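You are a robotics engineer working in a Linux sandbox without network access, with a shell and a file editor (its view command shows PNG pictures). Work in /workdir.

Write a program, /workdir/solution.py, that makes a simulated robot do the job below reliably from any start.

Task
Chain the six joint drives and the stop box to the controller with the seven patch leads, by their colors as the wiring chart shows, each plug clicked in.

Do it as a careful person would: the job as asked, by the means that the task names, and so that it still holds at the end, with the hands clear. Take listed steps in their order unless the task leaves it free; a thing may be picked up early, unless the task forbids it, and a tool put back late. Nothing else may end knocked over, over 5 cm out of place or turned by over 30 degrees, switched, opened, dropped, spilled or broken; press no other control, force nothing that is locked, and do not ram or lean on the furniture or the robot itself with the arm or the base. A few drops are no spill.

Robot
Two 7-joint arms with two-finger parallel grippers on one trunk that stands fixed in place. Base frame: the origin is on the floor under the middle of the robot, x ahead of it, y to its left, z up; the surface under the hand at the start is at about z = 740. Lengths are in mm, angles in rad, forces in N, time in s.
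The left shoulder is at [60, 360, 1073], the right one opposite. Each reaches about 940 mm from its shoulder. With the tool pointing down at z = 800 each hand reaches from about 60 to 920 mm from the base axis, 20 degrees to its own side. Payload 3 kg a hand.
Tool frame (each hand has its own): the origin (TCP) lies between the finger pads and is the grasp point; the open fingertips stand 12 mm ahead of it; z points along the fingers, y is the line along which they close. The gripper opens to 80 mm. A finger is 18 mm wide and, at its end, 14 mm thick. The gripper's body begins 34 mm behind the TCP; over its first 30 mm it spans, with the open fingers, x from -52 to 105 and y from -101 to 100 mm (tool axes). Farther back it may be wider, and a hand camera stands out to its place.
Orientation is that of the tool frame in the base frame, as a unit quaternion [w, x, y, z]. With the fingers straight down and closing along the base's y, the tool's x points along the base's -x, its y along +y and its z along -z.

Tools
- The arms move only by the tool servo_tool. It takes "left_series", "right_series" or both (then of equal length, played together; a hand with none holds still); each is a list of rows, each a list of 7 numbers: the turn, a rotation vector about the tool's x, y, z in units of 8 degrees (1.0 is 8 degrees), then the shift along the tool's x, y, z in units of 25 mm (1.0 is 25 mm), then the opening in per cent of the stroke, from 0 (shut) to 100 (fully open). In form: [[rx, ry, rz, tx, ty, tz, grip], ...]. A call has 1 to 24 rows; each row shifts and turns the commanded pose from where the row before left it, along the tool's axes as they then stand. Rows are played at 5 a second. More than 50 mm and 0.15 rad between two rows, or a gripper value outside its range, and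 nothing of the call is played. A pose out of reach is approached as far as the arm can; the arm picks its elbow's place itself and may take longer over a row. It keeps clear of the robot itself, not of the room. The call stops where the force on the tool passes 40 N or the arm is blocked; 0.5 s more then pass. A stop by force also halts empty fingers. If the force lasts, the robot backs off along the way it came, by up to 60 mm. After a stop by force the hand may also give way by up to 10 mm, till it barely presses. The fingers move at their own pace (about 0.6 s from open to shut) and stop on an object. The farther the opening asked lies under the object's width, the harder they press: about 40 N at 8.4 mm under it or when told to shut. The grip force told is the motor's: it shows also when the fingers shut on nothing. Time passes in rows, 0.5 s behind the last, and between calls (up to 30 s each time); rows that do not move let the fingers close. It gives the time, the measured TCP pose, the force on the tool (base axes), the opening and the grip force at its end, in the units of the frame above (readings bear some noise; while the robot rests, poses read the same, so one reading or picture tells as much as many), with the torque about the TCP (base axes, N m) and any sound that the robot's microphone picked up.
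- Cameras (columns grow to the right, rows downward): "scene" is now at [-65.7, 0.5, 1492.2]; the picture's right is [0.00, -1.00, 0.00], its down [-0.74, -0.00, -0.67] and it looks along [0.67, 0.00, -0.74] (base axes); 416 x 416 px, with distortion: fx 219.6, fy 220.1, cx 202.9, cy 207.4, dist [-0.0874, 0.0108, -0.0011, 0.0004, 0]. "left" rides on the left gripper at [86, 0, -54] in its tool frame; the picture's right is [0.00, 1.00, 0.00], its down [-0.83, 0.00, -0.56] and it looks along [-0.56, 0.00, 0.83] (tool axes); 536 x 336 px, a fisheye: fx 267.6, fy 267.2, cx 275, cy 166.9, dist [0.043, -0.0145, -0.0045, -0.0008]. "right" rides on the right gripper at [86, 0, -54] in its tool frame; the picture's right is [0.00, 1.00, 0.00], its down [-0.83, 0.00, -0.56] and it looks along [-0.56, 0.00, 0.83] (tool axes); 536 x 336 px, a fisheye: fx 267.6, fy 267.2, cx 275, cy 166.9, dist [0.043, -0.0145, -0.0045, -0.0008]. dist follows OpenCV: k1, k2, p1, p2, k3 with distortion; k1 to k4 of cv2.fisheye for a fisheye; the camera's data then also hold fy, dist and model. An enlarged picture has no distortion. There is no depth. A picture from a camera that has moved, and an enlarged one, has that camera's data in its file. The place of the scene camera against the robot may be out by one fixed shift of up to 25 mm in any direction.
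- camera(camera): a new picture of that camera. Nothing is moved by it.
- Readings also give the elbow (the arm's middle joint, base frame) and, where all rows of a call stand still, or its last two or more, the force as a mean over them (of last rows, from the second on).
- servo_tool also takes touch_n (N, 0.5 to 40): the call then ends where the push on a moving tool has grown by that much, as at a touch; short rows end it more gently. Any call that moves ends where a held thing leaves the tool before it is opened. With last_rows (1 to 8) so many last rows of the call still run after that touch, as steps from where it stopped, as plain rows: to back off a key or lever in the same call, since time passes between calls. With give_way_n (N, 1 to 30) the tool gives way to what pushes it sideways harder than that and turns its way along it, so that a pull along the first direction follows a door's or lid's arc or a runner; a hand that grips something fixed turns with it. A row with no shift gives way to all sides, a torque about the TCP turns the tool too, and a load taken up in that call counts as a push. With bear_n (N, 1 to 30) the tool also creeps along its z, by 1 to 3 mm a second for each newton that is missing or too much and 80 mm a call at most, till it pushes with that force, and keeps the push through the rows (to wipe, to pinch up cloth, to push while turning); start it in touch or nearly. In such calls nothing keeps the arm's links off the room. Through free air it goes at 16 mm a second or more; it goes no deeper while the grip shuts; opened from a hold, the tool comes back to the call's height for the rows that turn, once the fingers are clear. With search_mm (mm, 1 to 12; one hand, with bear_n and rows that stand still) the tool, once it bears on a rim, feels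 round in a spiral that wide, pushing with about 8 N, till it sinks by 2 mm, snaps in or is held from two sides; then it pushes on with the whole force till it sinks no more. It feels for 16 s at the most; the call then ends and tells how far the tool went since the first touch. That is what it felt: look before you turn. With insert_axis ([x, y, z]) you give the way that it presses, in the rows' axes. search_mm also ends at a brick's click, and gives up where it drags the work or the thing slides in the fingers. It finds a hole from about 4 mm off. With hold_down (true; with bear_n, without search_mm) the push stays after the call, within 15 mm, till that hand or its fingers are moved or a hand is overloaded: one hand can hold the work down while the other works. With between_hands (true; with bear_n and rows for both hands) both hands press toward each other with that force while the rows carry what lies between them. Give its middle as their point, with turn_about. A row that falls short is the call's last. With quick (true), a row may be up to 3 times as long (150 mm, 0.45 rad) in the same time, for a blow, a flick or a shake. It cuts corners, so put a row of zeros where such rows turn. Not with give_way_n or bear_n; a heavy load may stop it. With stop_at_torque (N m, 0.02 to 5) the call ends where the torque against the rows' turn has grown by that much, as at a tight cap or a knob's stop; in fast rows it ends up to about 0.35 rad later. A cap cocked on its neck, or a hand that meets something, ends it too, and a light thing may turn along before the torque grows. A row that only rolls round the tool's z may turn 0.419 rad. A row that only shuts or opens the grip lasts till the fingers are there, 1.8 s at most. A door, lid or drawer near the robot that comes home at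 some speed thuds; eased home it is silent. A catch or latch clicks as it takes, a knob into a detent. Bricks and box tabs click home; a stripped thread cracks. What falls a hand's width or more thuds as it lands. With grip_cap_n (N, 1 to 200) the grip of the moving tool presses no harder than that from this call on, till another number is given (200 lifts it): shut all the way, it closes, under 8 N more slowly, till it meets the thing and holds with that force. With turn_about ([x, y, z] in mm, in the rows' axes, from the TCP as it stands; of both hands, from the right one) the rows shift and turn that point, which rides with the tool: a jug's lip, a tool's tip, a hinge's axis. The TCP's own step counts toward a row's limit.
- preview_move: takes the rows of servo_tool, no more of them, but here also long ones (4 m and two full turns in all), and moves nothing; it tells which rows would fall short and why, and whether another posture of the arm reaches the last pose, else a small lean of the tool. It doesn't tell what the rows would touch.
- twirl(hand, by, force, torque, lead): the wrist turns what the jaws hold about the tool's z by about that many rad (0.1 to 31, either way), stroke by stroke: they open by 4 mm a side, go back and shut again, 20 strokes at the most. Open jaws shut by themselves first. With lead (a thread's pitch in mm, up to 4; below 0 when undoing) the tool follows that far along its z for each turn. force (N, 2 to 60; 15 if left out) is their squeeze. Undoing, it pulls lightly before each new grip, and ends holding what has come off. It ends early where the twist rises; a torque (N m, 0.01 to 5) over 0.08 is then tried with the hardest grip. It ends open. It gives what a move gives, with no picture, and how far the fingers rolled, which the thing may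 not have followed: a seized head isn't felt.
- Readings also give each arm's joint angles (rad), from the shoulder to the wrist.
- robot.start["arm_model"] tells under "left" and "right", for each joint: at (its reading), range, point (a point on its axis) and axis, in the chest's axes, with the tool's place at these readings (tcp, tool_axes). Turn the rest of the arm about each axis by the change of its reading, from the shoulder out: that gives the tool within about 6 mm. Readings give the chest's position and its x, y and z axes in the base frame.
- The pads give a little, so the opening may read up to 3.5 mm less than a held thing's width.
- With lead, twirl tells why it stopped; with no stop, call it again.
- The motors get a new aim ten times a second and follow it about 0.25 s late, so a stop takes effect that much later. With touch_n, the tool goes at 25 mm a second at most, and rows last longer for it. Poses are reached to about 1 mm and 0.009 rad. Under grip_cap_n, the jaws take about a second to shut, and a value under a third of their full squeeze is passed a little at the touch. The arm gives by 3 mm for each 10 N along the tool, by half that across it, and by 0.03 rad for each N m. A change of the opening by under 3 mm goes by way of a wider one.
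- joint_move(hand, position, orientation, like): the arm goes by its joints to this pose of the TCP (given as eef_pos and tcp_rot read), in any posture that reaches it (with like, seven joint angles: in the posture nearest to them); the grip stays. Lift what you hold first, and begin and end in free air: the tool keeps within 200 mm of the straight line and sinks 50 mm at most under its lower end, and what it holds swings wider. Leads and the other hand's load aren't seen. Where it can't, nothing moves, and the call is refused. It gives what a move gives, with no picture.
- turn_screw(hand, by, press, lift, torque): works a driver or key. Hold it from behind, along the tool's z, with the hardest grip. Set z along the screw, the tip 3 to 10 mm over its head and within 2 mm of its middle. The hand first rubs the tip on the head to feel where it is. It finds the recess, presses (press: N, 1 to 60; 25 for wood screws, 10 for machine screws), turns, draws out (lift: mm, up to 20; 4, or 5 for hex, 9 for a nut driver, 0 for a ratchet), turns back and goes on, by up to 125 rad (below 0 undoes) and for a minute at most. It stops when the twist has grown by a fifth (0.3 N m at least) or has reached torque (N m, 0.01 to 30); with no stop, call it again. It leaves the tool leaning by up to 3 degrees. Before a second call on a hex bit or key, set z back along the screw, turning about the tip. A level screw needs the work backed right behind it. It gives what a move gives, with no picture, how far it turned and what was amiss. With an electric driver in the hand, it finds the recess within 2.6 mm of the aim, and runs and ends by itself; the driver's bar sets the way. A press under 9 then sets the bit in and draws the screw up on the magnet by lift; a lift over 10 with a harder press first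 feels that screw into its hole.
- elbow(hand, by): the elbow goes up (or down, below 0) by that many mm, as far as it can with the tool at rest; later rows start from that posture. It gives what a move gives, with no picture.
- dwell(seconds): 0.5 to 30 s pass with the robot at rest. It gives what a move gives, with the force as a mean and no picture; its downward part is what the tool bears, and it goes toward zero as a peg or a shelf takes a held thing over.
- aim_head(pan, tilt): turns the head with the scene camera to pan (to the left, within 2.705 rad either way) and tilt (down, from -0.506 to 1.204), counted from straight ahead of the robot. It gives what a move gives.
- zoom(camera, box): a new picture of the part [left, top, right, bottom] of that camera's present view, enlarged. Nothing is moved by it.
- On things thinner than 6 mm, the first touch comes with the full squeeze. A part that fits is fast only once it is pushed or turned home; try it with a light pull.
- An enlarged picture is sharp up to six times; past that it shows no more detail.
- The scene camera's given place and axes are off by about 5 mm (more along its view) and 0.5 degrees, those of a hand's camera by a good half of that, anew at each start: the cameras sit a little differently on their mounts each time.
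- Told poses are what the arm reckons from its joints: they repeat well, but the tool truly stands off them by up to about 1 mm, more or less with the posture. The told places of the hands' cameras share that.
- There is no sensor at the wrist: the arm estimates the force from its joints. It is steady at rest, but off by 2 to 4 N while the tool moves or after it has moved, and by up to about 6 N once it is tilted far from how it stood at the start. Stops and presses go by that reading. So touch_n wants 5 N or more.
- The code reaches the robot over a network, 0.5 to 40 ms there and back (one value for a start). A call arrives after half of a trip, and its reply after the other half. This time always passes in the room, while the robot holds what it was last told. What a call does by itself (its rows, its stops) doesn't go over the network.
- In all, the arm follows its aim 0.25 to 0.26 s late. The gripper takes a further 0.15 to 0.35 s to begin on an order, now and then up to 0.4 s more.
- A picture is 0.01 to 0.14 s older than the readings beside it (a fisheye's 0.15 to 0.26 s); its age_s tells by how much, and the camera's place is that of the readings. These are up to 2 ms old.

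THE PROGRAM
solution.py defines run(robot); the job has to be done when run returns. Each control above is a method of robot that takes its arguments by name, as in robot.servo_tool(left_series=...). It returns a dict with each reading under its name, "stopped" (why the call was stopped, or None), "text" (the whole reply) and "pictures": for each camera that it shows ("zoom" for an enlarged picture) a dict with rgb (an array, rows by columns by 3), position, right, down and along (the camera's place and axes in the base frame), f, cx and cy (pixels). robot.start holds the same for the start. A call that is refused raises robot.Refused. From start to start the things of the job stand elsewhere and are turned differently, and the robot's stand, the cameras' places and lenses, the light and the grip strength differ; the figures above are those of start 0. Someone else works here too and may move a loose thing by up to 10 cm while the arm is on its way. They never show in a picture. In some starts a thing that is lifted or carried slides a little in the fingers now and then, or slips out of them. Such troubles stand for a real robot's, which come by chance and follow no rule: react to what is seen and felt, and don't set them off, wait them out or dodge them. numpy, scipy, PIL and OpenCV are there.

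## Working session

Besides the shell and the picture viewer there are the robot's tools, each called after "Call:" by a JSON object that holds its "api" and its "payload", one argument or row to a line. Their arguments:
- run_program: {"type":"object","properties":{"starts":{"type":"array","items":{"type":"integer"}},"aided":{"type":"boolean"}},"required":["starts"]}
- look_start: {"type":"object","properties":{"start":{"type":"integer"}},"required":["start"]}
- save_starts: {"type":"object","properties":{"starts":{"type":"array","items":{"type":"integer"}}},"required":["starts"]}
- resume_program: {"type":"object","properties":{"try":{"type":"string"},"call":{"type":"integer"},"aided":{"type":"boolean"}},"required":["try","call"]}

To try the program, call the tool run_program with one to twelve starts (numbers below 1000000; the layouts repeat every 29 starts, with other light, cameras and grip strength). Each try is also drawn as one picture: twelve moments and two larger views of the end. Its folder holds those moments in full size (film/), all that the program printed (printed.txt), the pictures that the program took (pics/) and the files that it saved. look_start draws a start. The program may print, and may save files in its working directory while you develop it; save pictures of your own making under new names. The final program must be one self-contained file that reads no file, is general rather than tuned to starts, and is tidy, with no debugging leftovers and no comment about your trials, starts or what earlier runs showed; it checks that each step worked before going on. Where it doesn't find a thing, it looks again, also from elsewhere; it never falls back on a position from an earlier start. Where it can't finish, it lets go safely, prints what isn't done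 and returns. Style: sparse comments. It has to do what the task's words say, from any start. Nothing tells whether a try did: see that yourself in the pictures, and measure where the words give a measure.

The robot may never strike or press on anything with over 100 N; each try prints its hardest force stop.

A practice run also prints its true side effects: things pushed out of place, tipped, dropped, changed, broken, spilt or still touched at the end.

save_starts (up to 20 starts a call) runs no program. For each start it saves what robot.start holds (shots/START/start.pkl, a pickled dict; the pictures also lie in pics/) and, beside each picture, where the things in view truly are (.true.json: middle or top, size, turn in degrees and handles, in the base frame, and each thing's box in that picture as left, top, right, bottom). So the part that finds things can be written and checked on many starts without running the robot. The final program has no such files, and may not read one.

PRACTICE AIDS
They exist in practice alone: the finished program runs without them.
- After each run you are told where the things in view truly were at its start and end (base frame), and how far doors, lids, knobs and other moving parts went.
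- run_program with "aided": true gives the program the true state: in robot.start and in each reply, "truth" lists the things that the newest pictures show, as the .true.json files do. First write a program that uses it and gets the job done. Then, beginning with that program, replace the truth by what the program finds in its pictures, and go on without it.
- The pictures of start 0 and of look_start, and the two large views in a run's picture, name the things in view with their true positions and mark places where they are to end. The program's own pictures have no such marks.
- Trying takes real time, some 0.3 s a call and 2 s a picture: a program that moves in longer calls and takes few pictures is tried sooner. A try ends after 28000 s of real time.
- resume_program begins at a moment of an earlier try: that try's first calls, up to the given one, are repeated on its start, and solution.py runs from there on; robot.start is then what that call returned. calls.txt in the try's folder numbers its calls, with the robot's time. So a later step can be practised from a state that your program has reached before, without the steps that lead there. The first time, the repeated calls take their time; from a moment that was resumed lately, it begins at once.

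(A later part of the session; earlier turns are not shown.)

```bash
cd /workdir; cat dev/p7_job.py
```

```text
# ---------------------------------------------------------------- the job

LEANS = np.array([22, 32, 42]) * DEG    # of the fingers toward the rail; the more, the higher the hand's camera
CARRY_HEIGHT = 160.0                    # of the tool over the sockets, so that the other plug hangs clear
GRIP_HEIGHT = 10.0                      # of the tool over a plug's axis
STRIP = 140.0                           # depth of the strip before the sockets that has to be clear
BLOCKED = 20.0                          # cost of a grip with a cable in the fingers' way; a plug counts twice
PATIENCE = 16                           # steps without a further plug in, after which the job is given up
RAIL_AXES = Frame([0, 0, 0], np.eye(3))
Grip = namedtuple('Grip', 'cost tcp opening spot on_cable')


class Job:
    def __init__(self, robot):
        self.robot = robot
        self.arms = [Arm(robot, 'left'), Arm(robot, 'right')]
        self.rail = None
        self.seated = [False] * (2 * len(CHART))
        self.leads, self.tops = [], []
        self.held = self.refuge = None    # the plug in the tool frame, and where it can be laid down
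        self.doubtful = None              # the socket whose plug may be part of the way in
        self.setbacks, self.tried = 0, []    # since the last click: troubles, and the spots that were gripped

    # ---- places and ways

    def pose(self, x, y, z, yaw=0.0, lean=LEANS[0]):
        return self.rail * Frame([x, y, z], hand_axes(yaw, lean))

    def shifted(self, frame, x, y, z):
        return Frame(frame.p + self.rail.R @ [x, y, z], frame.R)

    def home(self, index):
        """A plug that sits in that socket."""
        return self.rail * Frame([-13, SOCKET_Y[index], 0], np.eye(3))

    def plug_boxes(self, but=None):
        return [box for i, seated in enumerate(self.seated) if seated and i != but
                for box in ((self.home(i), [-15, -8, -7], [13, 8, 7]), (self.home(i), [-28, -4, -4], [-15, 4, 4]))]

    def room(self, tcp, opening):
        """How far the hand, coming from above, stays from the modules, the seated plugs and the table."""
        table = (self.rail, [-2000, -2000, -500], [2000, 2000, -SOCKET_HEIGHT])
        plugs = [(frame, [*low[:2], -SOCKET_HEIGHT], high) for frame, low, high in self.plug_boxes()]
        return clearance(tcp.out(hand_points(opening)), module_boxes(self.rail) + plugs + [table])

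    def raised(self, tcp, height=CARRY_HEIGHT):
        return Frame([*tcp.p[:2], max(tcp.p[2], self.rail.p[2] + height)], tcp.R)

    def nearest_arm(self, tcp):
        return max(self.arms, key=lambda arm: min(arm.spare_reach(tcp), 25) - arm.off(tcp) / 100)

    def make_way(self, arm, goals):
        other = self.arms[arm.side > 0]
        aside = Frame([540, 500 * other.side, 1130], hand_axes(0.5 * other.side, LEANS[0]))
        if min(arm.side * (goal.p[1] - other.aim.p[1]) for goal in (arm.aim, *goals)) < 400 and other.off(aside) > 20:
            self.follow(other, aside)

    def travel(self, arm, *goals, **options):
        self.make_way(arm, goals)
        self.follow(arm, *goals, **options)

    def follow(self, arm, *goals, then=(), **options):
        """Up, across and down, in a posture that also reaches the poses to come."""
        way = [*map(self.raised, goals), goals[-1]]
        if not arm.holding or not arm.can_follow(self.raised(arm.aim), *way, *then):
            if arm.off(self.raised(arm.aim)) > 9:
                arm.move(self.raised(arm.aim))
            if arm.holding:
                x, y, _ = self.rail.into(arm.aim.p)
                arm.move(Frame(self.rail.out([min(x, -150), y, CARRY_HEIGHT + 40]), way[0].R), step=30)
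            if self.rail.into(arm.tcp.p)[2] > CARRY_HEIGHT - 15:
                arm.swing(arm.aim if arm.holding else way[0])
        arm.go(self.raised(arm.aim), *way, **options)

    def approach(self, arm, *goals, **options):
        """Straight to a goal that is near, else by way of the carrying height."""
        self.make_way(arm, goals)
        near = arm.off(goals[0]) < 220 and abs(arm.twist(goals[0]) - arm.twist(arm.aim)) < 1
        (arm.go if near else partial(self.follow, arm))(*goals, **options)

    # ---- looking

    def get_ready(self):
        for arm in self.arms:
            arm.go(*(Frame([560, 300 * arm.side, 1050], axes)
                     for axes in (hand_axes(arm.side * np.pi / 2, 0), hand_axes(0, 20 * DEG))))
            arm.posture = arm.joints
        for x, y, z in ((620, -40, 990), (560, -40, 1060), (600, 110, 1030), (600, -190, 1030)):
            for arm in sorted(self.arms, key=lambda arm: -arm.side * y):
                arm.move(Frame([x, y + 210 * arm.side, z], hand_axes(0, LEANS[-1])), opening=80, settle=True)
            for arm in self.arms:
                if arm.mount is arm.told:
                    arm.calibrate()
            views = [arm.look() for arm in self.arms]
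            rail, score = locate_rail(views)
            rail, matched = fit_sockets(views, rail, list(range(len(SOCKET_Y))), 8, 0.02)
            note('rail', rail.p, rail.yaw, score, matched)  #DEV
            if score > 0.75 and matched >= 5:
                self.rail = rail
                return
        raise Trouble('the rail with the modules was not found')

    def top_of(self, view, low, high, height=7.0):
        boxes = [(frame, np.array(a) - 3, np.array(b) + 3) for frame, a, b in self.plug_boxes()]
        boxes += [(self.home(i), [-80, -6, -8], [-26, 6, 3]) for i, seated in enumerate(self.seated)
                  if seated and self.seated[i ^ 1]]
        return Top(view, self.rail, view.fingers + module_boxes(self.rail) + boxes, low, high, height)

    def survey(self):
        """Finds the loose leads, each hand over its half of the table; from elsewhere after a trouble."""
        x, y = ((0, 0), (50, 45), (-50, -45), (70, -45), (-70, 45))[self.setbacks % 5]
        for arm in sorted(self.arms, key=lambda arm: arm.side * arm.aim.p[1]):
            post = self.pose(x - 270, y - 300 + 205 * arm.side, 335)
            if arm.off(post) > 9:
                with suppress(Trouble):
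                    self.follow(arm, post, opening=80, settle=True)
        self.tops = [self.top_of(arm.look((arm.tcp * arm.mount).out([0, 0, 400])), [-500, -830], [0, 210])
                     for arm in self.arms]
        self.leads = merge_leads([lead for top in self.tops for lead in leads_in(top)])
        for colour in set(CHART):
            loose = sum(c == colour and not any(self.seated[2 * k:2 * k + 2]) for k, c in enumerate(CHART))
            if sum(lead.colour == colour for lead in self.leads) < loose:
                self.leads = merge_leads(self.leads + [heap for top in self.tops for heap in heaps_in(top, colour)])
        keep_survey(self)  #DEV

    def best_fit(self, view, colour, guess, spread, turns, but=None):
        boxes = view.fingers + module_boxes(self.rail) + self.plug_boxes(but)
        best = guess, 0.0
        for roll, dip in turns:
            fit = fit_plug(view, colour, guess.nudged([0, 0, 0, roll, dip, 0]), spread, boxes)
            best = fit if fit[1] > best[1] else best
            if best[1] > 0.96:
                break
        keep_fit(self, view, best, boxes)  #DEV
        return best if best[1] > 0.6 else (guess, 0.0)

    def sight_plug(self, arm, lead, plug):
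        """The plug's pose from close by, if the lead still lies as it did."""
        middle = np.mean([p.p for p in lead.plugs + [plug]], axis=0)
        self.travel(arm, self.pose(min(middle[0] - 80, -105), middle[1], 70), opening=34, settle=True)
        view = arm.look(self.rail.out(middle), 230)
        top = self.top_of(view, middle[:2] - 90, middle[:2] + 90)
        found = [on_table(xy, heading) for _, xy, heading in top.plugs(lead.colour)]

        def again(p):
            return [f for f in found if np.linalg.norm(f.p - p.p) < 12 and abs(wrap(f.yaw - p.yaw)) < 0.6]

        visible = [p for p in lead.plugs if top.at('seen', p.out(patch([-26, 0, 26], [-9, 9], [0]))[:, :2]).min() > 0.9]
        if not again(plug) or (lead.tidy and not all(again(p) for p in visible)):
            raise Trouble(f'the {lead.colour} lead is no longer where it was')
        seen, _ = self.best_fit(view, lead.colour, self.rail * again(plug)[0], [6, 6, 2.5, 0.15, 0.15, 0.2],
                                [(0, 0), (0.3, 0), (-0.3, 0), (0, 0.2)])
        seen = self.rail.inverse() * seen
        for other in self.leads:
            other.points += (seen.p - plug.p)[:2]
        return seen

    def sight_held(self, arm, colour):
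        """Measures how the plug sits in the fingers."""
        if not arm.holds_plug:
            raise Trouble('the plug is not held by its sides')
        view = arm.look(arm.tcp.out(self.held.p), 190)

        def contrast(plug):
            points, n, px = colour_outline(view, plug, view.fingers)
            uv, image = view.project(plug.out(points)), view.colours[colour]
            return np.sum(sample(image, uv - 1.5 * px * n) - sample(image, uv + 1.5 * px * n))

        guess = max(((view.tcp * self.held).nudged([x, 0, 0, 0, 0, 0]) for x in np.arange(-16, 16.1, 2)), key=contrast)
        plug, quality = self.best_fit(view, colour, guess, [10, 0.6, 6, 0.02, 0.3, 0.03],
                                      [(0, dip) for dip in (0, 0.2, -0.2, 0.5, -0.5)])
        if quality < 0.75:
            raise Trouble('the held plug was not seen well')
        self.held = view.tcp.inverse() * plug

    def sight_free_end(self, arm, index, expected):
        """The free plug of a lead whose other plug is in, as a lead with the cable next to that plug."""
        colour, y = CHART[index // 2], expected.p[1]
        others = [plug.p[:2] for lead in self.leads if self.setbacks for plug in lead.plugs]
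        for dx, dy, z in ((0, 0, 55), (-40, -40, 95), (-40, 50, 95), (-90, 0, 120)):
            self.approach(arm, self.pose(dx - 105, y + dy, z, 0, LEANS[1]), opening=36, settle=True)
            view = arm.look(self.rail.out([dx / 2 - 45, y, -30]), 240 - dx // 2)
            top = self.top_of(view, [-220, y - 130], [20, y + 160], 12)
            for _, xy, heading in sorted(top.plugs(colour), key=lambda f: np.linalg.norm(f[1] - expected.p[:2])):
                far = np.linalg.norm(xy - expected.p[:2]) > 55
                if (far and not self.setbacks) or any(np.linalg.norm(xy - other) < 15 for other in others):
                    continue
                guess = self.rail * Frame([*xy, top.z], attitude(heading, 0.25))
                plug, quality = self.best_fit(view, colour, guess, [6, 6, 6, 0.3, 0.25, 0.2],
                                              [(0.15, 0), (0, -0.2), (-0.2, 0), (0.45, 0.2)])
                if quality > 0.75 - 0.05 * self.setbacks:
                    cable = ndimage.zoom(top.trace(colour, xy, heading)[:12], (2, 1), order=1)
                    return Lead(top, colour, [self.rail.inverse() * plug], cable, quality)
        raise Trouble(f'the free plug for {SOCKET_NAMES[index]} was not found')

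    # ---- gripping

    def cheapest_grip(self, arm, lead, choices, on_cable):
        """The best of (cost, what is gripped, where, opening, lean) that the hand can get at, or None."""
        best = None
        for cost, thing, spot, opening, lean in sorted(choices, key=lambda choice: choice[0]):
            if best and cost >= best.cost:
                break
            lowest = 12 * np.cos(lean) + 9 * np.sin(lean) - SOCKET_HEIGHT
            height = lowest if on_cable else max(spot.p[2], 7 - SOCKET_HEIGHT) + GRIP_HEIGHT
            for other in self.leads:
                under = other.within(spot, [-14, -opening / 2 - 16], [14, opening / 2 + 16])
                if other is lead:
                    under &= np.abs(thing.into(np.c_[other.points, 0 * other.radius])[:, 1]) + other.radius > 11.5
                if under.any():
                    cost += BLOCKED * (1 + np.any(other.radius[under] > 4))
                    height = height if on_cable else max(height, 10.7 + GRIP_HEIGHT - SOCKET_HEIGHT)
            tcp = self.pose(*spot.p[:2], height, spot.yaw, lean)
            twist = arm.twist(tcp)
            cost += 18 * max(-0.3 - twist, 0) + max(twist - 1.7, 0) + 12 * self.tries_at(thing)
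            if ((not best or cost < best.cost) and -1 < twist < 4.5 and arm.reaches(tcp, 15)
                    and self.room(self.shifted(tcp, 0, 0, 2 * on_cable), opening) > 1.5):
                best = Grip(cost, tcp, opening, thing, on_cable)
        return best

    def tries_at(self, thing):
        return sum(np.linalg.norm((thing.p - spot.p)[:2]) < 10 for spot in self.tried)

    def plug_grip(self, arm, lead, plug, any_way):
        """With any_way, also a grip that is no good for plugging in."""
        stances = [(2 * i, lean, 0) for i, lean in enumerate(LEANS)]
        if any_way:
            stances += [(2, 5 * DEG, 0), (4, 5 * DEG, np.pi), (5, LEANS[0], np.pi), (7, LEANS[2], np.pi)]
        choices = [(cost + abs(off) / 4 + (back - 2) / 2 + (opening < 30), plug,
                    Frame(plug.out([-back - 4 * lean, 0, 0]), attitude(plug.yaw + flip + off * DEG)), opening, lean)
                   for (cost, lean, flip), off, back, opening in product(stances, (0, 10, -10, 20, -20), (2, 6, 10), (34, 24))
                   if opening > 30 or abs(off) <= 10]
        return self.cheapest_grip(arm, lead, choices, False)

    def cable_grip(self, arm, lead):
        choices = [(14 + abs(apart - 48) / 6 + abs(off) / 5 + lean / (12 * DEG), spot,
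                    spot.nudged([0, off, 0, 0, 0, flip]), 22, lean)
                   for (spot, apart), off, flip, lean
                   in product(lead.cable_spots(), (0, 5, -5), (0, np.pi), (5 * DEG, LEANS[0], LEANS[2]))]
        return self.cheapest_grip(arm, lead, choices, True)

    def take(self, arm, grip, plug, sink=0.0):
        """Comes down and shuts; with sink, first presses the plug level by that much in a light grip."""
        start = self.shifted(grip.tcp, 0, 0, sink)
        above = self.shifted(start, -5 * (self.rail.into(start.p)[0] > -70), 0, 22)
        self.approach(arm, self.shifted(above, 0, 0, 35), above, opening=grip.opening, step=30)
        if not arm.move(self.shifted(start, 0, 0, 4 * grip.on_cable), step=5, touch_n=14) and grip.on_cable:
            arm.move(start, step=1, touch_n=6)
        if arm.off(start) > 6:
            raise Trouble('the fingers met something on their way down')
        if sink:
            arm.set_opening(PLUG_WIDTH - 1.2)
            arm.move(grip.tcp, step=3)
        arm.set_opening(0)
        if not (arm.holding and arm.width < 13 if grip.on_cable else arm.holds_plug):
            raise Trouble('the fingers did not get a good hold')
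        held = arm.tcp.inverse() * self.rail * plug
        x, y = unit(held.R[:, 0] * [1, 0, 1]), np.array([0, np.sign(held.R[1, 1]), 0])
        self.held = held if grip.on_cable else Frame(held.p * [1, 0, 1], np.c_[x, y, np.cross(x, y)])

    def pick_up(self, arm, lead, grip, any_way):
< truncated lines 264-294 >
...e(level, step=4, touch_n=10)
        self.let_go(arm, *(self.shifted(arm.aim, 0, y * side, 15) for y in (0, 75, 50) if side))

    # ---- clearing the way

    def free_place(self, arm, lead, plug, grip):
        """Where that plug can be laid with its lead behind the strip, clear of all else."""
        side = np.clip(plug.into([*lead.middle, 0])[1], -26, 26)
        low, high = np.array([-115, side - 64]), np.array([40, side + 64])
        hold = (self.rail * on_table(plug.p, plug.yaw)).inverse() * grip.tcp
        user, best = self.user_of(lead), (np.inf, on_table(plug.p, plug.yaw))
        for x, y, _ in patch(np.arange(-STRIP - 45, -345, -15), np.arange(-5, -665, -12) - side, [0]):
            place = on_table((x, y), 0)
            tcp = self.rail * place * hold
            cost = 0.15 * np.hypot(x - plug.p[0], y - plug.p[1]) - 0.3 * x + 30 * self.tries_at(place)
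            cost += 2 * max(70 - user.spare_reach(self.pose(x, y, 17 - SOCKET_HEIGHT)), 0)
            if cost < best[0] and arm.spare_reach(tcp) > 35 and -0.6 < arm.twist(tcp) < 4.5:
                cost += sum(40 * other.within(place, low, high).sum() + other.within(place, low - 20, high + 20).sum() / 2
                            for other in self.leads if other is not lead)
                best = min(best, (cost, place), key=lambda option: option[0])
        return best[1]

    def user_of(self, lead):
        """The arm that is to plug that lead in."""
        waiting = [k for k, colour in enumerate(CHART) if colour == lead.colour and not self.seated[2 * k]] or [0]
        rank = sum(other.colour == lead.colour and other.middle[1] > lead.middle[1] for other in self.leads)
        tcp = self.pose(-17, SOCKET_Y[2 * waiting[min(rank, len(waiting) - 1)]], 10)
        return max(self.arms, key=lambda arm: arm.spare_reach(tcp))

    def put_aside(self, lead):
        """Lays a lead, or what lies on it, down afresh in a free place."""
        for _ in self.leads:
            lead = next((other for other in self.leads if other is not lead and other.lies_on(lead)), lead)
        options = []
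        for arm in self.arms:
            grips = [self.plug_grip(arm, lead, plug, True) for plug in lead.plugs if not lead.heap]
            for rank, grip in enumerate(grips + [self.cable_grip(arm, lead)]):
                if grip:
                    options.append((grip.cost + rank - min(arm.spare_reach(grip.tcp), 100) / 30, arm, grip))
        if not options:
            raise Trouble(f'no hand can get at a {lead.colour} lead')
        _, arm, grip = min(options, key=lambda option: option[0])
        note('PARK', lead.colour, arm.name, grip.spot.p, grip.spot.yaw / DEG, 'cable' * grip.on_cable, grip.cost)  #DEV
        self.pick_up(arm, lead, grip, True)
        note('  to', self.refuge.p)  #DEV
        plug = lead.plug_near(grip.spot)
        self.lay_down(arm, grip.on_cable * np.copysign(1, (lead.middle - grip.spot.p[:2]) @ plug.R[:2, 1]))

    def in_the_way(self, lead, index):
        y = SOCKET_Y[index & ~1]
        return lead.within(RAIL_AXES, [-STRIP, y - 125], [0, y + 35]).any()

    # ---- plugging in

    def latched(self, arm, index):
        """Tries the held plug with a light pull; a loose one comes out."""
        stopped = arm.move(self.shifted(arm.aim, -16, 0, 0), step=4, touch_n=12)
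        return bool(stopped) and arm.holding and self.home(index).into(arm.tcp.out(self.held.p))[0] > -6

    def insert(self, arm, index):
        """Pushes the held plug into its socket till it clicks."""
        home = self.shifted(self.home(index), *arm.offset)
        ahead = self.rail.R[:, 0]
        for search in (5, 7, 9):
            arm.go(self.shifted(home, -45, 0, 0) * self.held.inverse(), step=25, settle=True)
            self.sight_held(arm, CHART[index // 2])
            level = self.shifted(home, -20, 0, 0) * self.held.inverse()
            goal = self.shifted(arm.eased(level, self.held.out([TIP - 6, 0, 0])), 20, 0, 0)
            tilt = np.linalg.norm(rotvec(goal.R.T @ level.R))
            note('held', self.held.p, 'lean', np.arcsin(level.R[:, 2] @ ahead) / DEG, 'room', self.room(goal, 29), 'TILT' * bool(tilt > 0.005), tilt / DEG)  #DEV
            if self.room(goal, 29) < 0.5 or level.R[:, 2] @ ahead > np.sin(54 * DEG) or tilt > 8 * DEG:
                raise Trouble('the plug sits badly in the fingers')
            arm.go(self.shifted(goal, -24, 0, 0), step=10)
            self.doubtful = index
            arm.move(self.shifted(goal, -16, 0, 0), step=5, touch_n=8)
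            for push in ({'bear_n': 20, 'search_mm': search}, {'bear_n': 30}):
                if not arm.holding:
                    raise Trouble('the plug slipped out of the fingers')
                arm.play([[0] * 6] * 8, insert_axis=(ahead @ arm.aim.R).tolist(), **push)
                reached = (arm.tcp.p - goal.p) @ self.rail.R
                clicked = 'snap' in str(arm.reply.get('heard')) and reached[0] > -4
                note('PUSH' if clicked else 'NOCLICK', index, 'reached', reached, 'heard', arm.reply.get('heard'), 'went', [v for k, v in arm.reply.items() if 'went' in k], str(arm.reply['stopped'])[30:70], 'F', arm.force, 'w', arm.width)  #DEV
                if clicked or not -9 < reached[0] < 4:
                    break
            if clicked and tilt < 2 * DEG:
                arm.offset[1:] += 0.6 * np.clip(reached[1:], -4, 4)
            if clicked or self.latched(arm, index):
                self.seated[index], self.doubtful = True, None
                return self.let_go(arm)
        raise Trouble(f'the plug did not click into {SOCKET_NAMES[index]}')

    def first_plug(self, index):
        """One step toward a lead's first plug: puts a lead aside, or plugs this one in."""
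        colour, y = CHART[index // 2], SOCKET_Y[index]
        self.survey()
        goal = self.pose(-17, y, GRIP_HEIGHT)
        options = []
        for lead in self.leads:
            if lead.colour == colour:
                covered = any(other.lies_on(lead) for other in self.leads if other is not lead)
                cost = 25 * covered - 15 * (lead.points[:, 0].max() > -STRIP) - 0.02 * lead.middle[1]
                options.append((cost + 40 + 100 * (len(lead.plugs) < 2), lead, None, None))
                for arm in self.arms if lead.tidy else []:
                    grip = arm.spare_reach(goal) > 30 and self.plug_grip(arm, lead, lead.plugs[0], False)
                    if grip and grip.cost < BLOCKED:
                        spare = min(arm.spare_reach(goal), arm.spare_reach(grip.tcp), 120)
                        options.append((cost + grip.cost - spare / 20, lead, arm, grip))
        if not options:
            raise Trouble(f'no loose {colour} lead was found')
        _, lead, arm, grip = min(options, key=lambda option: option[0])
        for other in self.leads:
            if other is not lead and (self.in_the_way(other, index) or other.lies_on(lead)):
                return self.put_aside(other)
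        if arm is None:
            return self.put_aside(lead)
        note('LEAD', index // 2, lead.colour, arm.name, lead.plugs[0].p, lead.plugs[0].yaw / DEG)  #DEV
        self.pick_up(arm, lead, grip, False)
        inserted = self.home(index) * self.held.inverse()
        over = self.raised(self.shifted(inserted, -45, 0, 0))
        way = [over]
        if any(self.seated) and lead.plugs[0].p[1] > y:
            way.insert(0, self.shifted(over, -90, 0, 0))
        self.travel(arm, *way, then=[self.shifted(inserted, x, 0, 0) for x in (-45, 15)], step=40)
        self.insert(arm, index)

    def free_end_grip(self, arm, plug):
        """A grip close to the rail, on a plug that will lie flat once it is pressed."""
        grips = []
        for back, yaw, up in product((2, 5, 8, 11, 14), np.arange(-16, 17, 8) * DEG, (0, 2)):
            tcp = arm.eased(self.pose(*plug.out([-back, 0, GRIP_HEIGHT + 0.3 + up]), yaw, LEANS[-1]))
            askew = abs(wrap(yaw - plug.yaw))
            if askew < 0.7 and self.room(tcp, 36) > 1.5 and arm.spare_reach(tcp) > 0:
                gap = clearance(tcp.out(hand_points(36)), self.plug_boxes())
                grips.append(Grip(back + 2 * up + 8 * askew + 1.5 * max(7 - gap, 0), tcp, 36, plug, False))
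        return min(grips, key=lambda grip: grip.cost, default=None)

    def second_plug(self, index):
        """One step toward a lead's second plug: clears or shifts it, or plugs it in."""
        if self.setbacks:
            self.inspect([index ^ 1])
            if not self.seated[index ^ 1]:
                return
            self.survey()
            self.leads = [lead for lead in self.leads if len(lead.plugs) == 2]
            for other in self.leads:
                if self.in_the_way(other, index):
                    return self.put_aside(other)
        handy = on_table((-42, SOCKET_Y[index ^ 1] + (-62 if index % 2 else 62)), 0)
        arm = self.nearest_arm(self.pose(-30, handy.p[1] - 10, 17 - SOCKET_HEIGHT, 0.15, LEANS[-1]))
        end = self.sight_free_end(arm, index, handy)
        plug = end.plugs[0]
        dip = max(-plug.R[2, 0], 0)
        flat = on_table(plug.p[:2] + 10 * dip * plug.R[:2, 0], plug.yaw)
        grip = self.free_end_grip(arm, flat)
        if not grip or self.tries_at(flat) % 3 == 2:
            self.leads = [end]
            anyhow = [g for g in (self.plug_grip(arm, end, flat, True), self.cable_grip(arm, end)) if g]
            grip = min(anyhow, key=lambda grip: grip.cost, default=None)
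            if not grip:
                raise Trouble(f'the free plug for {SOCKET_NAMES[index]} lies out of reach')
            note('SHIFT', index, 'plug', plug.p - [0, SOCKET_Y[index - 1], 0], plug.yaw / DEG, 'cable' * grip.on_cable, grip.cost)  #DEV
            self.tried.append(grip.spot)
            self.take(arm, grip, flat)
            self.refuge = handy
            arm.go(self.shifted(arm.aim, min(-48 - flat.p[0], 0), 0, 4), step=10)
            return self.lay_down(arm)
        note('second', index, 'plug', plug.p - [0, SOCKET_Y[index - 1], 0], plug.yaw / DEG, 'cost', grip.cost, 'tcp', self.rail.into(grip.tcp.p), 'yaw', grip.tcp.yaw / DEG)  #DEV
        self.tried.append(flat)
        self.take(arm, grip, flat, min(12 * dip, 4) if dip > 0.12 else 0)
        self.refuge = handy
        arm.go(self.shifted(arm.aim, min(-48 - flat.p[0], 0), 0, 2), step=10)
        self.insert(arm, index)

    # ---- checking

    def inspect(self, indices):
        """Looks which of these sockets hold a plug, and deals with one that isn't all the way in."""
        found = {}
        for x, y, z in ((-110, 0, 75), (-95, -30, 55), (-120, 30, 55)):
            missing = [i for i in indices if i not in found]
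            if missing:
                middle = SOCKET_Y[missing].mean()
                post = self.pose(x, middle + y, z, 0, LEANS[1])
                arm = max(self.arms, key=lambda arm: arm.spare_reach(post))
                self.approach(arm, post, opening=60, settle=True)
                view = arm.look(self.rail.out([-20, middle, 0]), 320)
            for i in missing:
                for out in (0, 5, 10):
                    plug, quality = self.best_fit(view, CHART[i // 2], self.shifted(self.home(i), -out, 0, 0),
                                                  [6, 2, 0.5, 0.02, 0.02, 0.02], [(0, 0)], i)
                    if quality > found.get(i, (None, 0))[1]:
                        found[i] = plug, quality
                    if quality > 0.85:
                        break
        self.doubtful = None
        for i in indices:
            self.seated[i] = i in found and self.home(i).into(found[i][0].p)[0] > -3
            note('inspect' if self.seated[i] else 'NOT HOME', i, *((float(found[i][1]), self.home(i).into(found[i][0].p)) if i in found else ()))  #DEV
        for i in found:
            if not self.seated[i]:
                self.doubtful, plug = i, self.rail.inverse() * found[i][0]
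                grip = Grip(0, self.pose(*plug.out([-3, 0, GRIP_HEIGHT])), 28, plug, False)
                arm = self.nearest_arm(grip.tcp)
                self.take(arm, grip, plug)
                self.seated[i] = self.latched(arm, i)
                self.refuge = on_table((-42, SOCKET_Y[i] - 15), 0)
                self.let_go(arm) if self.seated[i] else self.insert(arm, i)
                self.doubtful = None

    # ---- the whole

    def recover(self):
        """Lays down what is held and takes the hands up."""
        for arm in self.arms:
            with suppress(Trouble):
                if arm.holding and self.refuge:
                    self.lay_down(arm)
            if arm.opening == 0 or arm.aim.p[2] < self.rail.p[2] + 40:
                arm.set_opening(max(arm.opening, min(arm.width + 13, 80)))
                arm.move(self.shifted(arm.aim, -15, 0, 60), step=20)
        self.held = self.refuge = None

    def next_step(self):
        """Does one step; gives True once every plug has been seen to sit home."""
        if self.doubtful is not None:
            self.inspect([self.doubtful])
        elif all(self.seated):
            for group in np.array_split(np.arange(len(self.seated)), 4)[::-1]:
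                self.inspect(group.tolist())
            return all(self.seated)
        else:
            waiting = [i for i, seated in enumerate(self.seated) if not seated]
            index = next((i for i in waiting if self.seated[i ^ 1]), waiting[0])
            (self.second_plug if self.seated[index ^ 1] else self.first_plug)(index)
        return False

    def work(self):
        """Gives None when the job is done, else the last trouble."""
        most, steps, last = 0, 0, 'it made no headway'
        while steps < PATIENCE:
            try:
                if self.next_step():
                    return None
            except (Trouble, self.robot.Refused) as trouble:
                note('TROUBLE', trouble)  #DEV
                self.setbacks, last = self.setbacks + 1, str(trouble)
                self.recover()
            steps += 1
            if sum(self.seated) > most:
                most, steps, self.setbacks, self.tried = sum(self.seated), 0, 0, []
        return last

    def withdraw(self):
        for arm in sorted(self.arms, key=lambda arm: arm.aim.p[2]):
            with suppress(Trouble):
                self.follow(arm, Frame([520, 330 * arm.side, 1100], hand_axes(0, LEANS[0])), opening=80)


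def run(robot):
    job = Job(robot)
    dev_start(job)  #DEV
    try:
        job.get_ready()
    except Trouble as trouble:
        print(f'No lead is plugged in: {trouble}.')
        return
    trouble = job.work()
    job.withdraw()
    if trouble:
        empty = [name for name, seated in zip(SOCKET_NAMES, job.seated) if not seated]
        print(f'Not done ({trouble}). ' + (f'No plug is clicked into {", ".join(empty)}.' if empty else
                                           'The plugs could not all be checked.'))
    else:
        print('All seven leads are clicked in.')
```

```bash
cd /workdir; sed -n 260,300p dev/p7_job.py; cat dev/p4_plugs.py
```

```text
        x, y = unit(held.R[:, 0] * [1, 0, 1]), np.array([0, np.sign(held.R[1, 1]), 0])
        self.held = held if grip.on_cable else Frame(held.p * [1, 0, 1], np.c_[x, y, np.cross(x, y)])

    def pick_up(self, arm, lead, grip, any_way):
        """Lifts a loose lead, having chosen a place where it can be laid down."""
        plug = lead.plug_near(grip.spot)
        refuge = self.free_place(arm, lead, plug, grip)
        try:
            if not grip.on_cable:
                plug = self.sight_plug(arm, lead, plug)
                better = self.plug_grip(arm, lead, plug, any_way)
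                if not better or better.cost > max(grip.cost + 10, BLOCKED):
                    raise Trouble(f'the fingers have no room at the {lead.colour} plug')
                grip = better
            note('grip plan', grip.cost, grip.tcp.p, grip.opening, 'cable', grip.on_cable, 'yaw', grip.tcp.yaw / DEG, 'lean', np.arccos(-grip.tcp.R[2, 2]) / DEG, 'room', self.room(grip.tcp, grip.opening))  #DEV
            self.take(arm, grip, plug)
        finally:
            self.tried.append(grip.spot)
        self.refuge = refuge
        clear = self.shifted(arm.aim, np.clip(-55 - max(p.p[0] for p in lead.plugs), -25, 0), 0, 12)
        arm.go(clear, self.raised(clear), step=25)

    def let_go(self, arm, *way):
        arm.set_opening(60 if way else min(arm.width + 13, 80))
        self.held = self.refuge = None
        arm.go(*way, self.shifted(way[-1] if way else arm.aim, -15, 0, 45), step=25)

    def lay_down(self, arm, side=0):
        """Coming from a side spreads the plugs; leaving that way lays over a loop that stands on edge."""
        level = arm.eased(self.rail * self.refuge * self.held.inverse())
        level.p += UP * max(1.0, 1.5 - self.room(level, arm.width))
        if arm.off(level) > 110:
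            self.travel(arm, self.shifted(level, *((20, 0, 60) if arm.holds_plug else (65, 60 * side, 130))), step=36)
        arm.go(self.shifted(level, 0, 25 * side, 8), self.shifted(level, 0, 0, 8), step=15)
        arm.move(level, step=4, touch_n=10)
        self.let_go(arm, *(self.shifted(arm.aim, 0, y * side, 15) for y in (0, 75, 50) if side))

    # ---- clearing the way

    def free_place(self, arm, lead, plug, grip):
        """Where that plug can be laid with its lead behind the strip, clear of all else."""


# ---------------------------------------------------------------- solids
# A box is (frame, low corner, high corner).

def hidden(eye, points, boxes):
    """Which points the boxes hide from the eye."""
    result = np.zeros(points.shape[:-1], bool)
    for frame, low, high in boxes:
        start = frame.into(eye)
        way = frame.into(points) - start + 1e-9
        a, b = (np.array(low) - start) / way, (np.array(high) - start) / way
        enter, leave = np.minimum(a, b).max(-1), np.maximum(a, b).min(-1)
        result |= (enter < leave) & (enter < 1) & (leave > 0)
    return result


def clearance(points, boxes):
    """The least distance from the points to the boxes; below 0 inside."""
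    least = np.inf
    for frame, low, high in boxes:
        local = frame.into(points)
        gap = np.maximum(np.array(low) - local, local - np.array(high))
        least = min(least, (np.linalg.norm(np.maximum(gap, 0), axis=-1) + np.minimum(gap.max(-1), 0)).min())
    return least


def module_boxes(rail):
    return [(rail, [0, -660, -40], [72, -140, 56]), (rail, [6, -660, 0], [72, -140, 62.5]),
            (rail, [0, -141, -40], [72, -39, 56]), (rail, [0, -40, -40], [72, 31, 47]),
            (rail, [14, -18, 0], [56, 18, 70]), (rail, [12, -670, -60], [72, 40, 0])]


def finger_boxes(tcp, width):
    boxes = [(tcp, [-25, -102, -70], [22, 102, -33])]
    for s in (1, -1):
        for (x, near, far, z0, z1) in ((9, -0.3, 14.5, -6, 12.3), (10.5, 4, 20, -22, -6), (11, 4, 27, -34, -18)):
            ys = sorted([s * (width / 2 + near), s * (width / 2 + far)])
            boxes.append((tcp, [-x, ys[0], z0], [x, ys[1], z1]))
    return boxes


# ---------------------------------------------------------------- plugs
# A plug's frame: origin in the middle of its coloured body, x toward the tip, y across its wider side.

TIP, BOOT_END, PLUG_WIDTH = 26.0, -26.0, 16.0
CABLE_LENGTH, CABLE_RADIUS = 212.0, 2.4


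def plug_solids():
    ball = unit(patch([0, 1, 2], [0, 1, 2], [0, 1, 2])[1:])
    body = np.vstack([s * ([11.7, 5.86, 4.94] + 2.1 * ball) for s in patch([-1, 1], [-1, 1], [-1, 1])]) - [0.8, 0, 0]
    angles = np.arange(16) * np.pi / 8
    ring = np.c_[0 * angles, np.cos(angles), np.sin(angles)]
    boot = np.vstack([ring * 5.47 + [-14.6, 0, 0], ring * 3.14 + [BOOT_END, 0, 0]])
    metal = np.vstack([patch([13, 24], [-5.9, 5.9], [-4.9, 4.9]), patch([TIP], [-5, 5], [-3, 3])])
    return body, boot, metal


SOLIDS = plug_solids()


def outline(view, plug, solid, count):
    """Points of a convex solid that lie on its outline, their outward normals, and a test for 'within'."""
    uv = view.project(plug.out(solid)).astype(np.float32)
    loop = cv2.convexHull(uv, returnPoints=False).ravel()
    loop = np.r_[loop, loop[0]]
    steps = np.diff(uv[loop], axis=0)
    normals = unit(steps)[:, ::-1] * [1, -1]
    normals *= np.sign(np.sum((uv[loop[:-1]] - uv.mean(0)) * normals))
    length = np.r_[0, np.cumsum(np.linalg.norm(steps, axis=1))]
    at = (np.arange(count) + 0.5) / count * length[-1]
    points = np.stack([np.interp(at, length, c) for c in solid[loop].T], 1)

    def depth_within(q):
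        return -np.sum((q[:, None] - uv[loop[:-1]]) * normals, 2).max(1)

    return points, normals[np.searchsorted(length, at) - 1], depth_within


def colour_outline(view, plug, boxes):
    """Where a plug's colour should end in a picture: points of the plug and the ways out of the colour."""
    (body, body_n, in_body), (boot, boot_n, in_boot), (metal, metal_n, in_metal) = (
        outline(view, plug, solid, count) for solid, count in zip(SOLIDS, (110, 50, 60)))
    eye = plug.into(view.pose.p)
    px = view.f[0] / np.linalg.norm(eye)
    body_uv, boot_uv, metal_uv = (view.project(plug.out(p)) for p in (body, boot, metal))
    from_ahead = eye[0] > 13
    keep = np.r_[(in_boot(body_uv) < -0.4 * px) & ~(from_ahead & (in_metal(body_uv) > -0.3 * px)),
                 (in_body(boot_uv) < -0.6 * px) & (boot[:, 0] > BOOT_END + 0.5),
                 from_ahead & (in_body(metal_uv) > 0.4 * px)]
    points, normals = np.vstack([body, boot, metal])[keep], np.vstack([body_n, boot_n, -metal_n])[keep]
    seen = view.inside(view.project(plug.out(points)), 4) & ~hidden(view.pose.p, plug.out(points), boxes)
    return points[seen], normals[seen], px


def fit_plug(view, colour, guess, spread, boxes, reach=4.0):
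    """A plug's pose from its outline, near the guess by spread; with the share of the outline that fits."""
    x, spread = np.zeros(6), np.array(spread, float)
    for reach in (reach, reach, 2.5, 1.5, 0.8, 0.5):
        points, n, px = colour_outline(view, guess.nudged(x), boxes)
        if len(points) < 30:
            return guess, 0.0
        image = view.colours[colour if reach > 1 else colour + ' edges']
        q, strength = find_edges(image, view.project(guess.nudged(x).out(points)), n, max(reach * px, 1.5), -1)
        ok = strength > 0.018
        scale = max(reach * px / 3, 0.7)

        def errors(x):
            return np.sum((view.project(guess.nudged(x).out(points[ok])) - q[ok]) * n[ok], 1)

        x = solve(lambda x: np.r_[soften(errors(x), scale) / (2.5 * scale), x / spread], x, [1] * 3 + [0.03] * 3)
    return guess.nudged(x), np.sum(np.abs(errors(x)) < max(0.45 * px, 1.0)) / len(points)


class Top:
    """What one picture shows of the table, seen from above in the rail's frame."""
    CELL = 1.5

    def __init__(self, view, rail, boxes, low, high, height=7.0):
        self.rail, self.low, self.z = rail, np.array(low, float), height - SOCKET_HEIGHT
        xs, ys = (np.arange(a, b, self.CELL) for a, b in zip(low, high))
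        self.grid = np.stack(np.meshgrid(xs, ys), -1)
        world = rail.out(np.dstack([self.grid, np.full(self.grid.shape[:2], self.z)]))
        uv = view.project(world)
        self.eye = rail.into(view.pose.p)
        blind = hidden(view.pose.p, world[::2, ::2], boxes).repeat(2, 0).repeat(2, 1)[:len(ys), :len(xs)]
        self.seen = view.inside(uv) & ~blind
        self.maps = {c: (np.clip((sample(view.colours[c], uv) - 0.16) / 0.2, 0, 1) * self.seen).astype(np.float32)
                     for c in set(CHART)}
        self.maps['any'] = np.max(list(self.maps.values()), axis=0)
        self.maps['seen'] = self.seen.astype(np.float32)

    def at(self, name, xy):
        return sample(self.maps[name], (np.asarray(xy) - self.low) / self.CELL)

    def slant(self, xy):
        return (xy - self.eye[:2]) / (self.eye[2] - self.z)

    def plugs(self, colour):
        """(score, middle, heading) of what looks like a plug, best first."""
        thick = cv2.distanceTransform((self.maps[colour] > 0.5).astype(np.uint8), cv2.DIST_L2, 5) * self.CELL
        body = cv2.GaussianBlur(thick, (0, 0), 4 / self.CELL)
        peaks = (body == ndimage.maximum_filter(body, 9)) & (thick > 4.4) & (thick < 17)
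        yaws = np.arange(-np.pi, np.pi, 4 * DEG)
        axes = np.array([attitude(yaw)[:2, :2].T for yaw in yaws])
        shifts = patch(np.arange(-6, 6.1, 1.5), np.arange(-6, 6.1, 1.5), [0])[:, :2]
        # Each part: points, the way out of the plug there, how far its height shifts them, weight.
        parts = [(patch([-11, -5, 0, 5, 11], [-6, 0, 6], [0]), (0, 0), 0, 1.0),
                 (patch([-17, -21, -25, -29], [0], [0]), (0, 0), 0, 0.5),
                 (patch([15.5, 18, 23], [-4, 4], [0]), (1, 0), 6, -0.6)]
        for s in (1, -1):
            parts += [(patch([-11, -5, 0, 5, 11], [10.5 * s], [0]), (0, s), 7, -0.3),
                      (patch([-17, -22], [7.5 * s], [0]), (-1, 0), 7, -0.2)]
        found = []
        for middle in self.grid[peaks][np.argsort(-body[peaks])[:24]]:
            score = 0.0
            for points, way, height, weight in parts:
                way = np.array(way) @ axes
                bulge = way * height * np.abs(way @ self.slant(middle))[:, None]
                xy = middle + shifts[:, None, None] + (points[:, :2] @ axes + bulge[:, None])
                score = score + weight * self.at(colour, xy).mean(-1)
            near = np.exp((score - score.max()) / 0.02)
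            i, j = np.unravel_index(score.argmax(), score.shape)
            near *= np.abs(wrap(yaws - yaws[j])) < 0.5
            near /= near.sum()
            found.append((score.max() / 1.5, middle + near.sum(1) @ shifts, yaws[j] + near.sum(0) @ wrap(yaws - yaws[j])))
        kept = []
        for score, middle, heading in sorted(found, key=lambda f: -f[0]):
            xy = middle + (parts[0][0] @ attitude(heading).T)[:, :2]
            filled = self.at('any', xy).sum() > 0.82 * self.at('seen', xy).sum()
            if score > 0.55 and filled and all(np.linalg.norm(middle - other[1]) > 13 for other in kept):
                kept.append((score, middle, heading))
        return kept

    def trace(self, colour, middle, heading):
        """The cable that leaves a plug, as points 4 mm apart."""
        name = colour + ' ridge'
        if name not in self.maps:
            self.maps[name] = cv2.GaussianBlur(self.maps[colour] + 0.25 * ~self.seen, (0, 0), 1.2).astype(np.float32)
        paths = (middle + BOOT_END * attitude(heading)[:2, 0])[None, None]
        ways, scores = np.array([heading + np.pi]), np.zeros(1)
        bends = np.array([-0.42, -0.26, -0.12, 0, 0.12, 0.26, 0.42])
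        for _ in range(int(CABLE_LENGTH / 4)):
            new_ways = (ways[:, None] + bends).ravel()
            parent = np.repeat(np.arange(len(ways)), len(bends))
            ends = paths[parent, -1] + 4 * np.c_[np.cos(new_ways), np.sin(new_ways)]
            new_scores = (scores[:, None] - 1.2 * bends ** 2).ravel() + self.at(name, ends)
            order = np.argsort(-new_scores)
            keys = np.round(np.c_[ends / 1.5, new_ways / 0.15][order]) @ [1e6, 1e3, 1]
            best = order[np.sort(np.unique(keys, return_index=True)[1])[:120]]
            paths = np.concatenate([paths[parent[best]], ends[best, None]], 1)
            ways, scores = new_ways[best], new_scores[best]
        return paths[0]
```

```bash
cd /workdir; cat dev/p6_arm.py; cat dev/devtools.py; cat dev/tr.sh dev/win.sh dev/ed.py
```

```text
# ---------------------------------------------------------------- arms

class Trouble(Exception):
    """A step didn't work; the job lets go, looks again and goes on."""


def hand_points(width):
    """Points on the side of the hand that can meet things, in the tool frame."""
    corners = np.array([(30, -90), (76, -61), (96, -48), (110, -68), (90, -81)], float)
    camera = [(x, y, z) for a, b in zip(corners, corners[1:]) for x, z in np.linspace(a, b, 7) for y in (-13, 0, 13)]
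    across = np.linspace(-100, 100, 26)
    fingers = [patch([-9, 0, 9], [s * (width / 2 + y) for y in ys], zs) for s in (1, -1)
               for ys, zs in (((0, 7, 14), (12, 3, -6)), ((4, 12, 20), (-14,)), ((4, 15, 26), (-22, -30)))]
    return np.vstack([camera, patch(np.linspace(-20, 20, 6), across, [-34]), patch([-31, 31], across, [-60, -80, -100]),
                      patch([-52, -28], [-15, 0, 15], [-41, -80]), *fingers])


class Arm:
    UPPER, FORE = 326.6, 392.8

    def __init__(self, robot, name):
        self.robot, self.name, self.side = robot, name, 1 if name == 'left' else -1
        start = robot.start
        self.read(start)
        self.aim, self.opening = self.tcp, 80.0
        self.lens = View(start['pictures'][name])
        self.mount = self.told = self.tcp.inverse() * self.lens.pose
        chest = Frame(start['chest position'], np.array(start['chest axes']).T)
        self.shoulder = chest.out(start['arm_model'][name]['point'][1])
        self.posture = None
        self.offset = np.zeros(3)    # of the sockets, as this arm has felt them

    def read(self, reply):
        w, x, y, z = reply[self.name + '_tcp_rot']
        self.tcp = Frame(reply[self.name + '_eef_pos'], Rotation.from_quat([x, y, z, w]).as_matrix())
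        self.width, self.joints = reply[self.name + '_width'], reply[self.name + '_joint angles']
        self.force = np.array(reply.get(self.name + '_mean force', reply[self.name + '_ft_force']))
        self.reply = reply

    def wrist(self, tcp):
        """From the shoulder to the wrist, along the tool's z and across it."""
        x, y, z = tcp.into(self.shoulder)
        return -z - 207, np.hypot(x, y) - 88

    def spare_reach(self, tcp):
        return self.UPPER + self.FORE - np.hypot(*self.wrist(tcp))

    def spare_bend(self, tcp):
        """How much farther the wrist could tip the fingers up."""
        along, across = self.wrist(tcp)
        span = np.hypot(along, across)
        cos = (self.FORE ** 2 + span ** 2 - self.UPPER ** 2) / (2 * self.FORE * span)
        return np.arctan2(across, along) - np.arccos(min(cos, 1)) + 0.34

    def reaches(self, tcp, margin):
        return self.spare_reach(tcp) > margin and self.spare_bend(tcp) > 0

    def eased(self, tcp, pivot=(0, 0, 0)):
        """That pose, leaning less where the wrist can't bend so far."""
        for _ in range(60):
            if self.spare_bend(tcp) < 0:
                R = turn([0, -0.5 * DEG, 0])
                tcp = tcp * Frame(pivot - R @ pivot, R)
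        return tcp

    def twist(self, tcp):
        """About how far the wrist is rolled; it has room from -0.5 to 5 rad."""
        x, y, _ = tcp.out([0, 0, -207]) - self.shoulder
        return (self.side * (tcp.yaw - np.arctan2(y, x)) + 1.3) % (2 * np.pi) - 1.3

    def the_way_round(self, goals):
        """The goals, with a pose between any two that the wrist has to turn far for."""
        way = []
        for start, goal in zip([self.aim, *goals], goals):
            change = self.twist(goal) - self.twist(start)
            if abs(change) > 2:
                way.append(Frame((start.p + goal.p) / 2, turn(UP * self.side * change / 2) @ start.R))
            way.append(goal)
        return way

    def off(self, goal):
        """How far the tool is from a pose, a turn counted at 100 mm."""
        return np.linalg.norm(self.tcp.p - goal.p) + 100 * np.linalg.norm(rotvec(self.tcp.R.T @ goal.R))

    def play(self, rows, **options):
        series = [[*map(float, row), float(self.opening / 0.8)] for row in rows]
        self.read(self.robot.servo_tool(**{self.name + '_series': series}, **options))
        if self.reply['stopped'] or 'bear_n' in options:
            self.aim = self.tcp
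        return self.reply['stopped']

    def rows_through(self, goals, step):
        rows, goals = [], self.the_way_round(goals)
        for start, goal in zip([self.aim, *goals], goals):
            shift, twist = goal.p - start.p, rotvec(start.R.T @ goal.R)
            n = int(max(np.linalg.norm(shift) / step, np.linalg.norm(twist) / (step * 0.003))) + 1
            rows += [[*(twist / n / (8 * DEG)), *(shift / n / 25 @ start.R @ turn(twist * i / n))] for i in range(n)]
        return rows

    def can_follow(self, *goals):
        series = [[*map(float, row), 100.0] for row in self.rows_through(list(map(self.eased, goals)), 150)[:24]]
        reply = self.robot.preview_move(**{self.name + '_series': series})
        if 'fall short' in reply['text']: note('PREVIEW', reply['text'][:260])  #DEV
        return 'fall short' not in reply['text']

    def move(self, *goals, opening=None, step=48.0, settle=False, **options):
        """Straight lines through the goals; gives the reason if it was stopped."""
        self.opening = self.opening if opening is None else opening
        goals = list(map(self.eased, goals))
        rows = self.rows_through(goals, step) + [[0] * 6] * (2 * settle)
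        self.aim = goals[-1]
        for i in range(0, len(rows), 24):
            stopped = self.play(rows[i:i + 24], **options)
            if stopped:
                note(self.name, 'STOP', stopped[:150], self.tcp.p, self.force, 'w', self.width, self.reply.get('heard', ''))  #DEV
                return stopped
        note(self.name, 'at', self.aim.p, 'err', self.tcp.p - self.aim.p, rotvec(self.aim.R.T @ self.tcp.R) / DEG, 'F', self.force, 'w', self.width, 'j', np.array(self.joints), self.reply.get('heard', ''))  #DEV
        if self.off(self.aim) > 9:
            self.aim = self.tcp
        return None

    def go(self, *goals, **options):
        """A move that has to arrive."""
        stopped = self.move(*goals, **options)
        if stopped or self.off(self.eased(goals[-1])) > 9:
            raise Trouble(f'the {self.name} hand did not arrive ({stopped or "out of reach"})')

    def swing(self, goal):
        """By the joints, into the arm's usual posture; in free air only. Gives whether it got there."""
        x, y, z, w = map(float, Rotation.from_matrix(goal.R).as_quat())
        try:
            self.read(self.robot.joint_move(hand=self.name, position=goal.p.tolist(), orientation=[w, x, y, z],
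                                            like=self.posture))
        except self.robot.Refused as e:
            note('swing refused', e)  #DEV
            return False
        note(self.name, 'swing', self.tcp.p, self.off(goal), np.array(self.joints), self.reply['stopped'])  #DEV
        self.aim = self.tcp
        return self.off(goal) < 9

    @property
    def holding(self):
        return self.opening == 0 and self.width > 1.5

    @property
    def holds_plug(self):
        """By its two narrow sides."""
        return self.opening == 0 and abs(self.width - (PLUG_WIDTH - 0.8)) < 1.2

    def set_opening(self, opening, rows=1):
        self.opening = opening
        self.play([[0] * 6] * rows)
        note(self.name, 'opening', opening, 'w', self.width, 'F', self.force, self.reply['stopped'])  #DEV

    def look(self, point=None, size=336):
        """A picture of the hand's camera: all of it, or a square of size pixels round a point, enlarged."""
        if point is None:
            picture = self.robot.camera(camera=self.name)['pictures'][self.name]
        else:
            middle = self.lens.project(self.tcp.into(point), self.mount)
            corner = np.clip(np.round(middle - size / 2), 0, np.array(self.lens.light.shape[::-1]) - size)
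            box = [int(v) for v in (*corner, *(corner + size))]
            picture = self.robot.zoom(camera=self.name, box=box)['pictures']['zoom']
        view = View(picture)
        view.tcp = Frame(self.tcp.p, view.pose.R @ self.told.R.T)
        view.pose = view.tcp * self.mount
        view.fingers = finger_boxes(view.tcp, self.width)
        keep_view(self, view, picture)  #DEV
        return view

    def calibrate(self):
        views, widths = [], []
        for opening, size in ((80, 280), (20, 140)):
            self.set_opening(opening, 4)
            views.append(self.look(self.tcp.out([0, 0, 3]), size))
            widths.append(min(self.width, 80))
        mount = fit_mount(views, widths, self.told)
        self.mount = mount or self.mount
        note(self.name, 'mount', self.mount.p, 'told', self.told.p, mount is not None)  #DEV
        return mount is not None


np.set_printoptions(precision=2, suppress=True, linewidth=250)
import pickle, time
DEV = {'n': 0, 'job': None, 'views': []}


def note(*a):
    job = DEV['job']
    t = max(arm.reply['clock'] for arm in job.arms) if job else 0
    with open('log.txt', 'a') as f:
        print(f'[{t:6.1f}]', *[(f'{v:.2f}' if isinstance(v, float) else v) for v in a], file=f)


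def dev_start(job):
    DEV['job'] = job


def keep_view(arm, view, picture):
    DEV['n'] += 1
    view.n = DEV['n']
    DEV['views'].append({'n': view.n, 'arm': arm.name, 'pose': (view.pose.p, view.pose.R), 'tcp': (view.tcp.p, view.tcp.R), 'width': arm.width, 'position': list(picture['position']), 'f': picture['f'],
                         'rail': None if DEV['job'].rail is None else (DEV['job'].rail.p, DEV['job'].rail.R), 'seated': list(DEV['job'].seated), 'clock': arm.reply['clock']})
    pickle.dump(DEV['views'], open('views.pkl', 'wb'))
    note('view', view.n, arm.name)


def keep_fit(job, view, best, boxes):
    plug, q = best
    local = job.rail.inverse() * plug
    truth = [t for arm in job.arms for t in arm.reply.get('truth', []) if 'plug' in t['name'] and np.linalg.norm(np.array(t['centre']) - plug.p) < 15]
    note('fit', view.n, 'q', float(q), 'world', plug.p, 'ypr', Rotation.from_matrix(local.R).as_euler('ZYX', degrees=True), *[('truth', t['centre'], t['yaw'] + 90, t['tilt']) for t in truth[:1]])
    im = np.ascontiguousarray(view.rgb[:, :, ::-1]).astype(np.uint8)
    for u in view.project(plug.out(colour_outline(view, plug, boxes)[0])):
        cv2.circle(im, (int(round(u[0])), int(round(u[1]))), 1, (0, 255, 0), -1)
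    cv2.imwrite(f'fit{view.n:03d}.jpg', im)


def keep_survey(job):
    t = job.tops[0]
    im = np.zeros(t.seen.shape + (3,), np.float32)
    for top in job.tops:
        im = np.maximum(im, np.dstack([top.maps['blue'], top.maps['yellow'], np.maximum(top.maps['red'], top.maps['yellow'])]) * 180 + 50 * top.seen[..., None])
    im = np.ascontiguousarray(im.astype(np.uint8))
    px = lambda xy: tuple(int(round(a)) for a in (xy[:2] - t.low) / t.CELL)
    for lead in job.leads:
        for p in lead.points[::2]:
            cv2.circle(im, px(p), 0, (0, 255, 0) if lead.tidy else (255, 0, 255), 1)
        cv2.circle(im, px(lead.plugs[0].p), 3, (255, 255, 255), -1)
    cv2.imwrite(f'survey{DEV["n"]:03d}.png', np.ascontiguousarray(im.transpose(1, 0, 2)[::-1, ::-1][:300]))
    note('survey', DEV['n'], ' '.join(f"{l.colour[0]}{len(l.plugs)}{'' if l.tidy else 'H' if l.heap else '?'}({l.plugs[0].p[0]:.0f},{l.plugs[0].p[1]:.0f},{l.plugs[0].yaw / DEG:.0f})" for l in sorted(job.leads, key=lambda l: -l.middle[1])),
         'over:', [(a.colour, b.colour) for a in job.leads for b in job.leads if a is not b and a.lies_on(b)])


#!/bin/bash
# usage: tr.sh batch  -> odd events per run, repeated lines folded
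for d in runs/$1_start*; do echo "== $d $(tail -1 $d/printed.txt | cut -c1-60) parks $(grep -c PARK $d/log.txt)"
grep -E "TROUBLE|STOP|TILT|NOCLICK|NOT HOME|SHIFT|UNTWIST|PREVIEW|cable [0-9]|refused" $d/log.txt | sed -E 's/ +/ /g; s/\[ /[/g; s/([0-9])\.[0-9]+/\1/g; s/the commanded pose.*th \[/[/; s/stopped in row [0-9]+ \([a-z]+ hand\)//' | cut -c1-${W:-130} | awk '{k=$0; sub(/^\[[0-9]+\]/,"",k); if(k!=p) print; p=k}' | head -${N:-10}; done
#!/bin/bash
# usage: win.sh run t0 t1
awk -F'[][]' -v a=$2 -v b=$3 '$2>=a && $2<=b' runs/$1/log.txt | grep -vE "\] view" | sed -E 's/ +/ /g; s/\[ /[/g; s/ \]/]/g; s/([0-9]{2})\.[0-9]*/\1/g; s/([0-9]\.[0-9])[0-9]/\1/g; s/\] \[[-0-9. ]+\] F/] F/' | cut -c1-${W:-150}
A='/workdir/dev/p6_arm.py'; J='/workdir/dev/p7_job.py'; P='/workdir/dev/p4_plugs.py'; L='/workdir/dev/p5_leads.py'
def sub(path,a,b):
    s=open(path).read(); assert s.count(a)==1,(a,s.count(a)); open(path,'w').write(s.replace(a,b))
```

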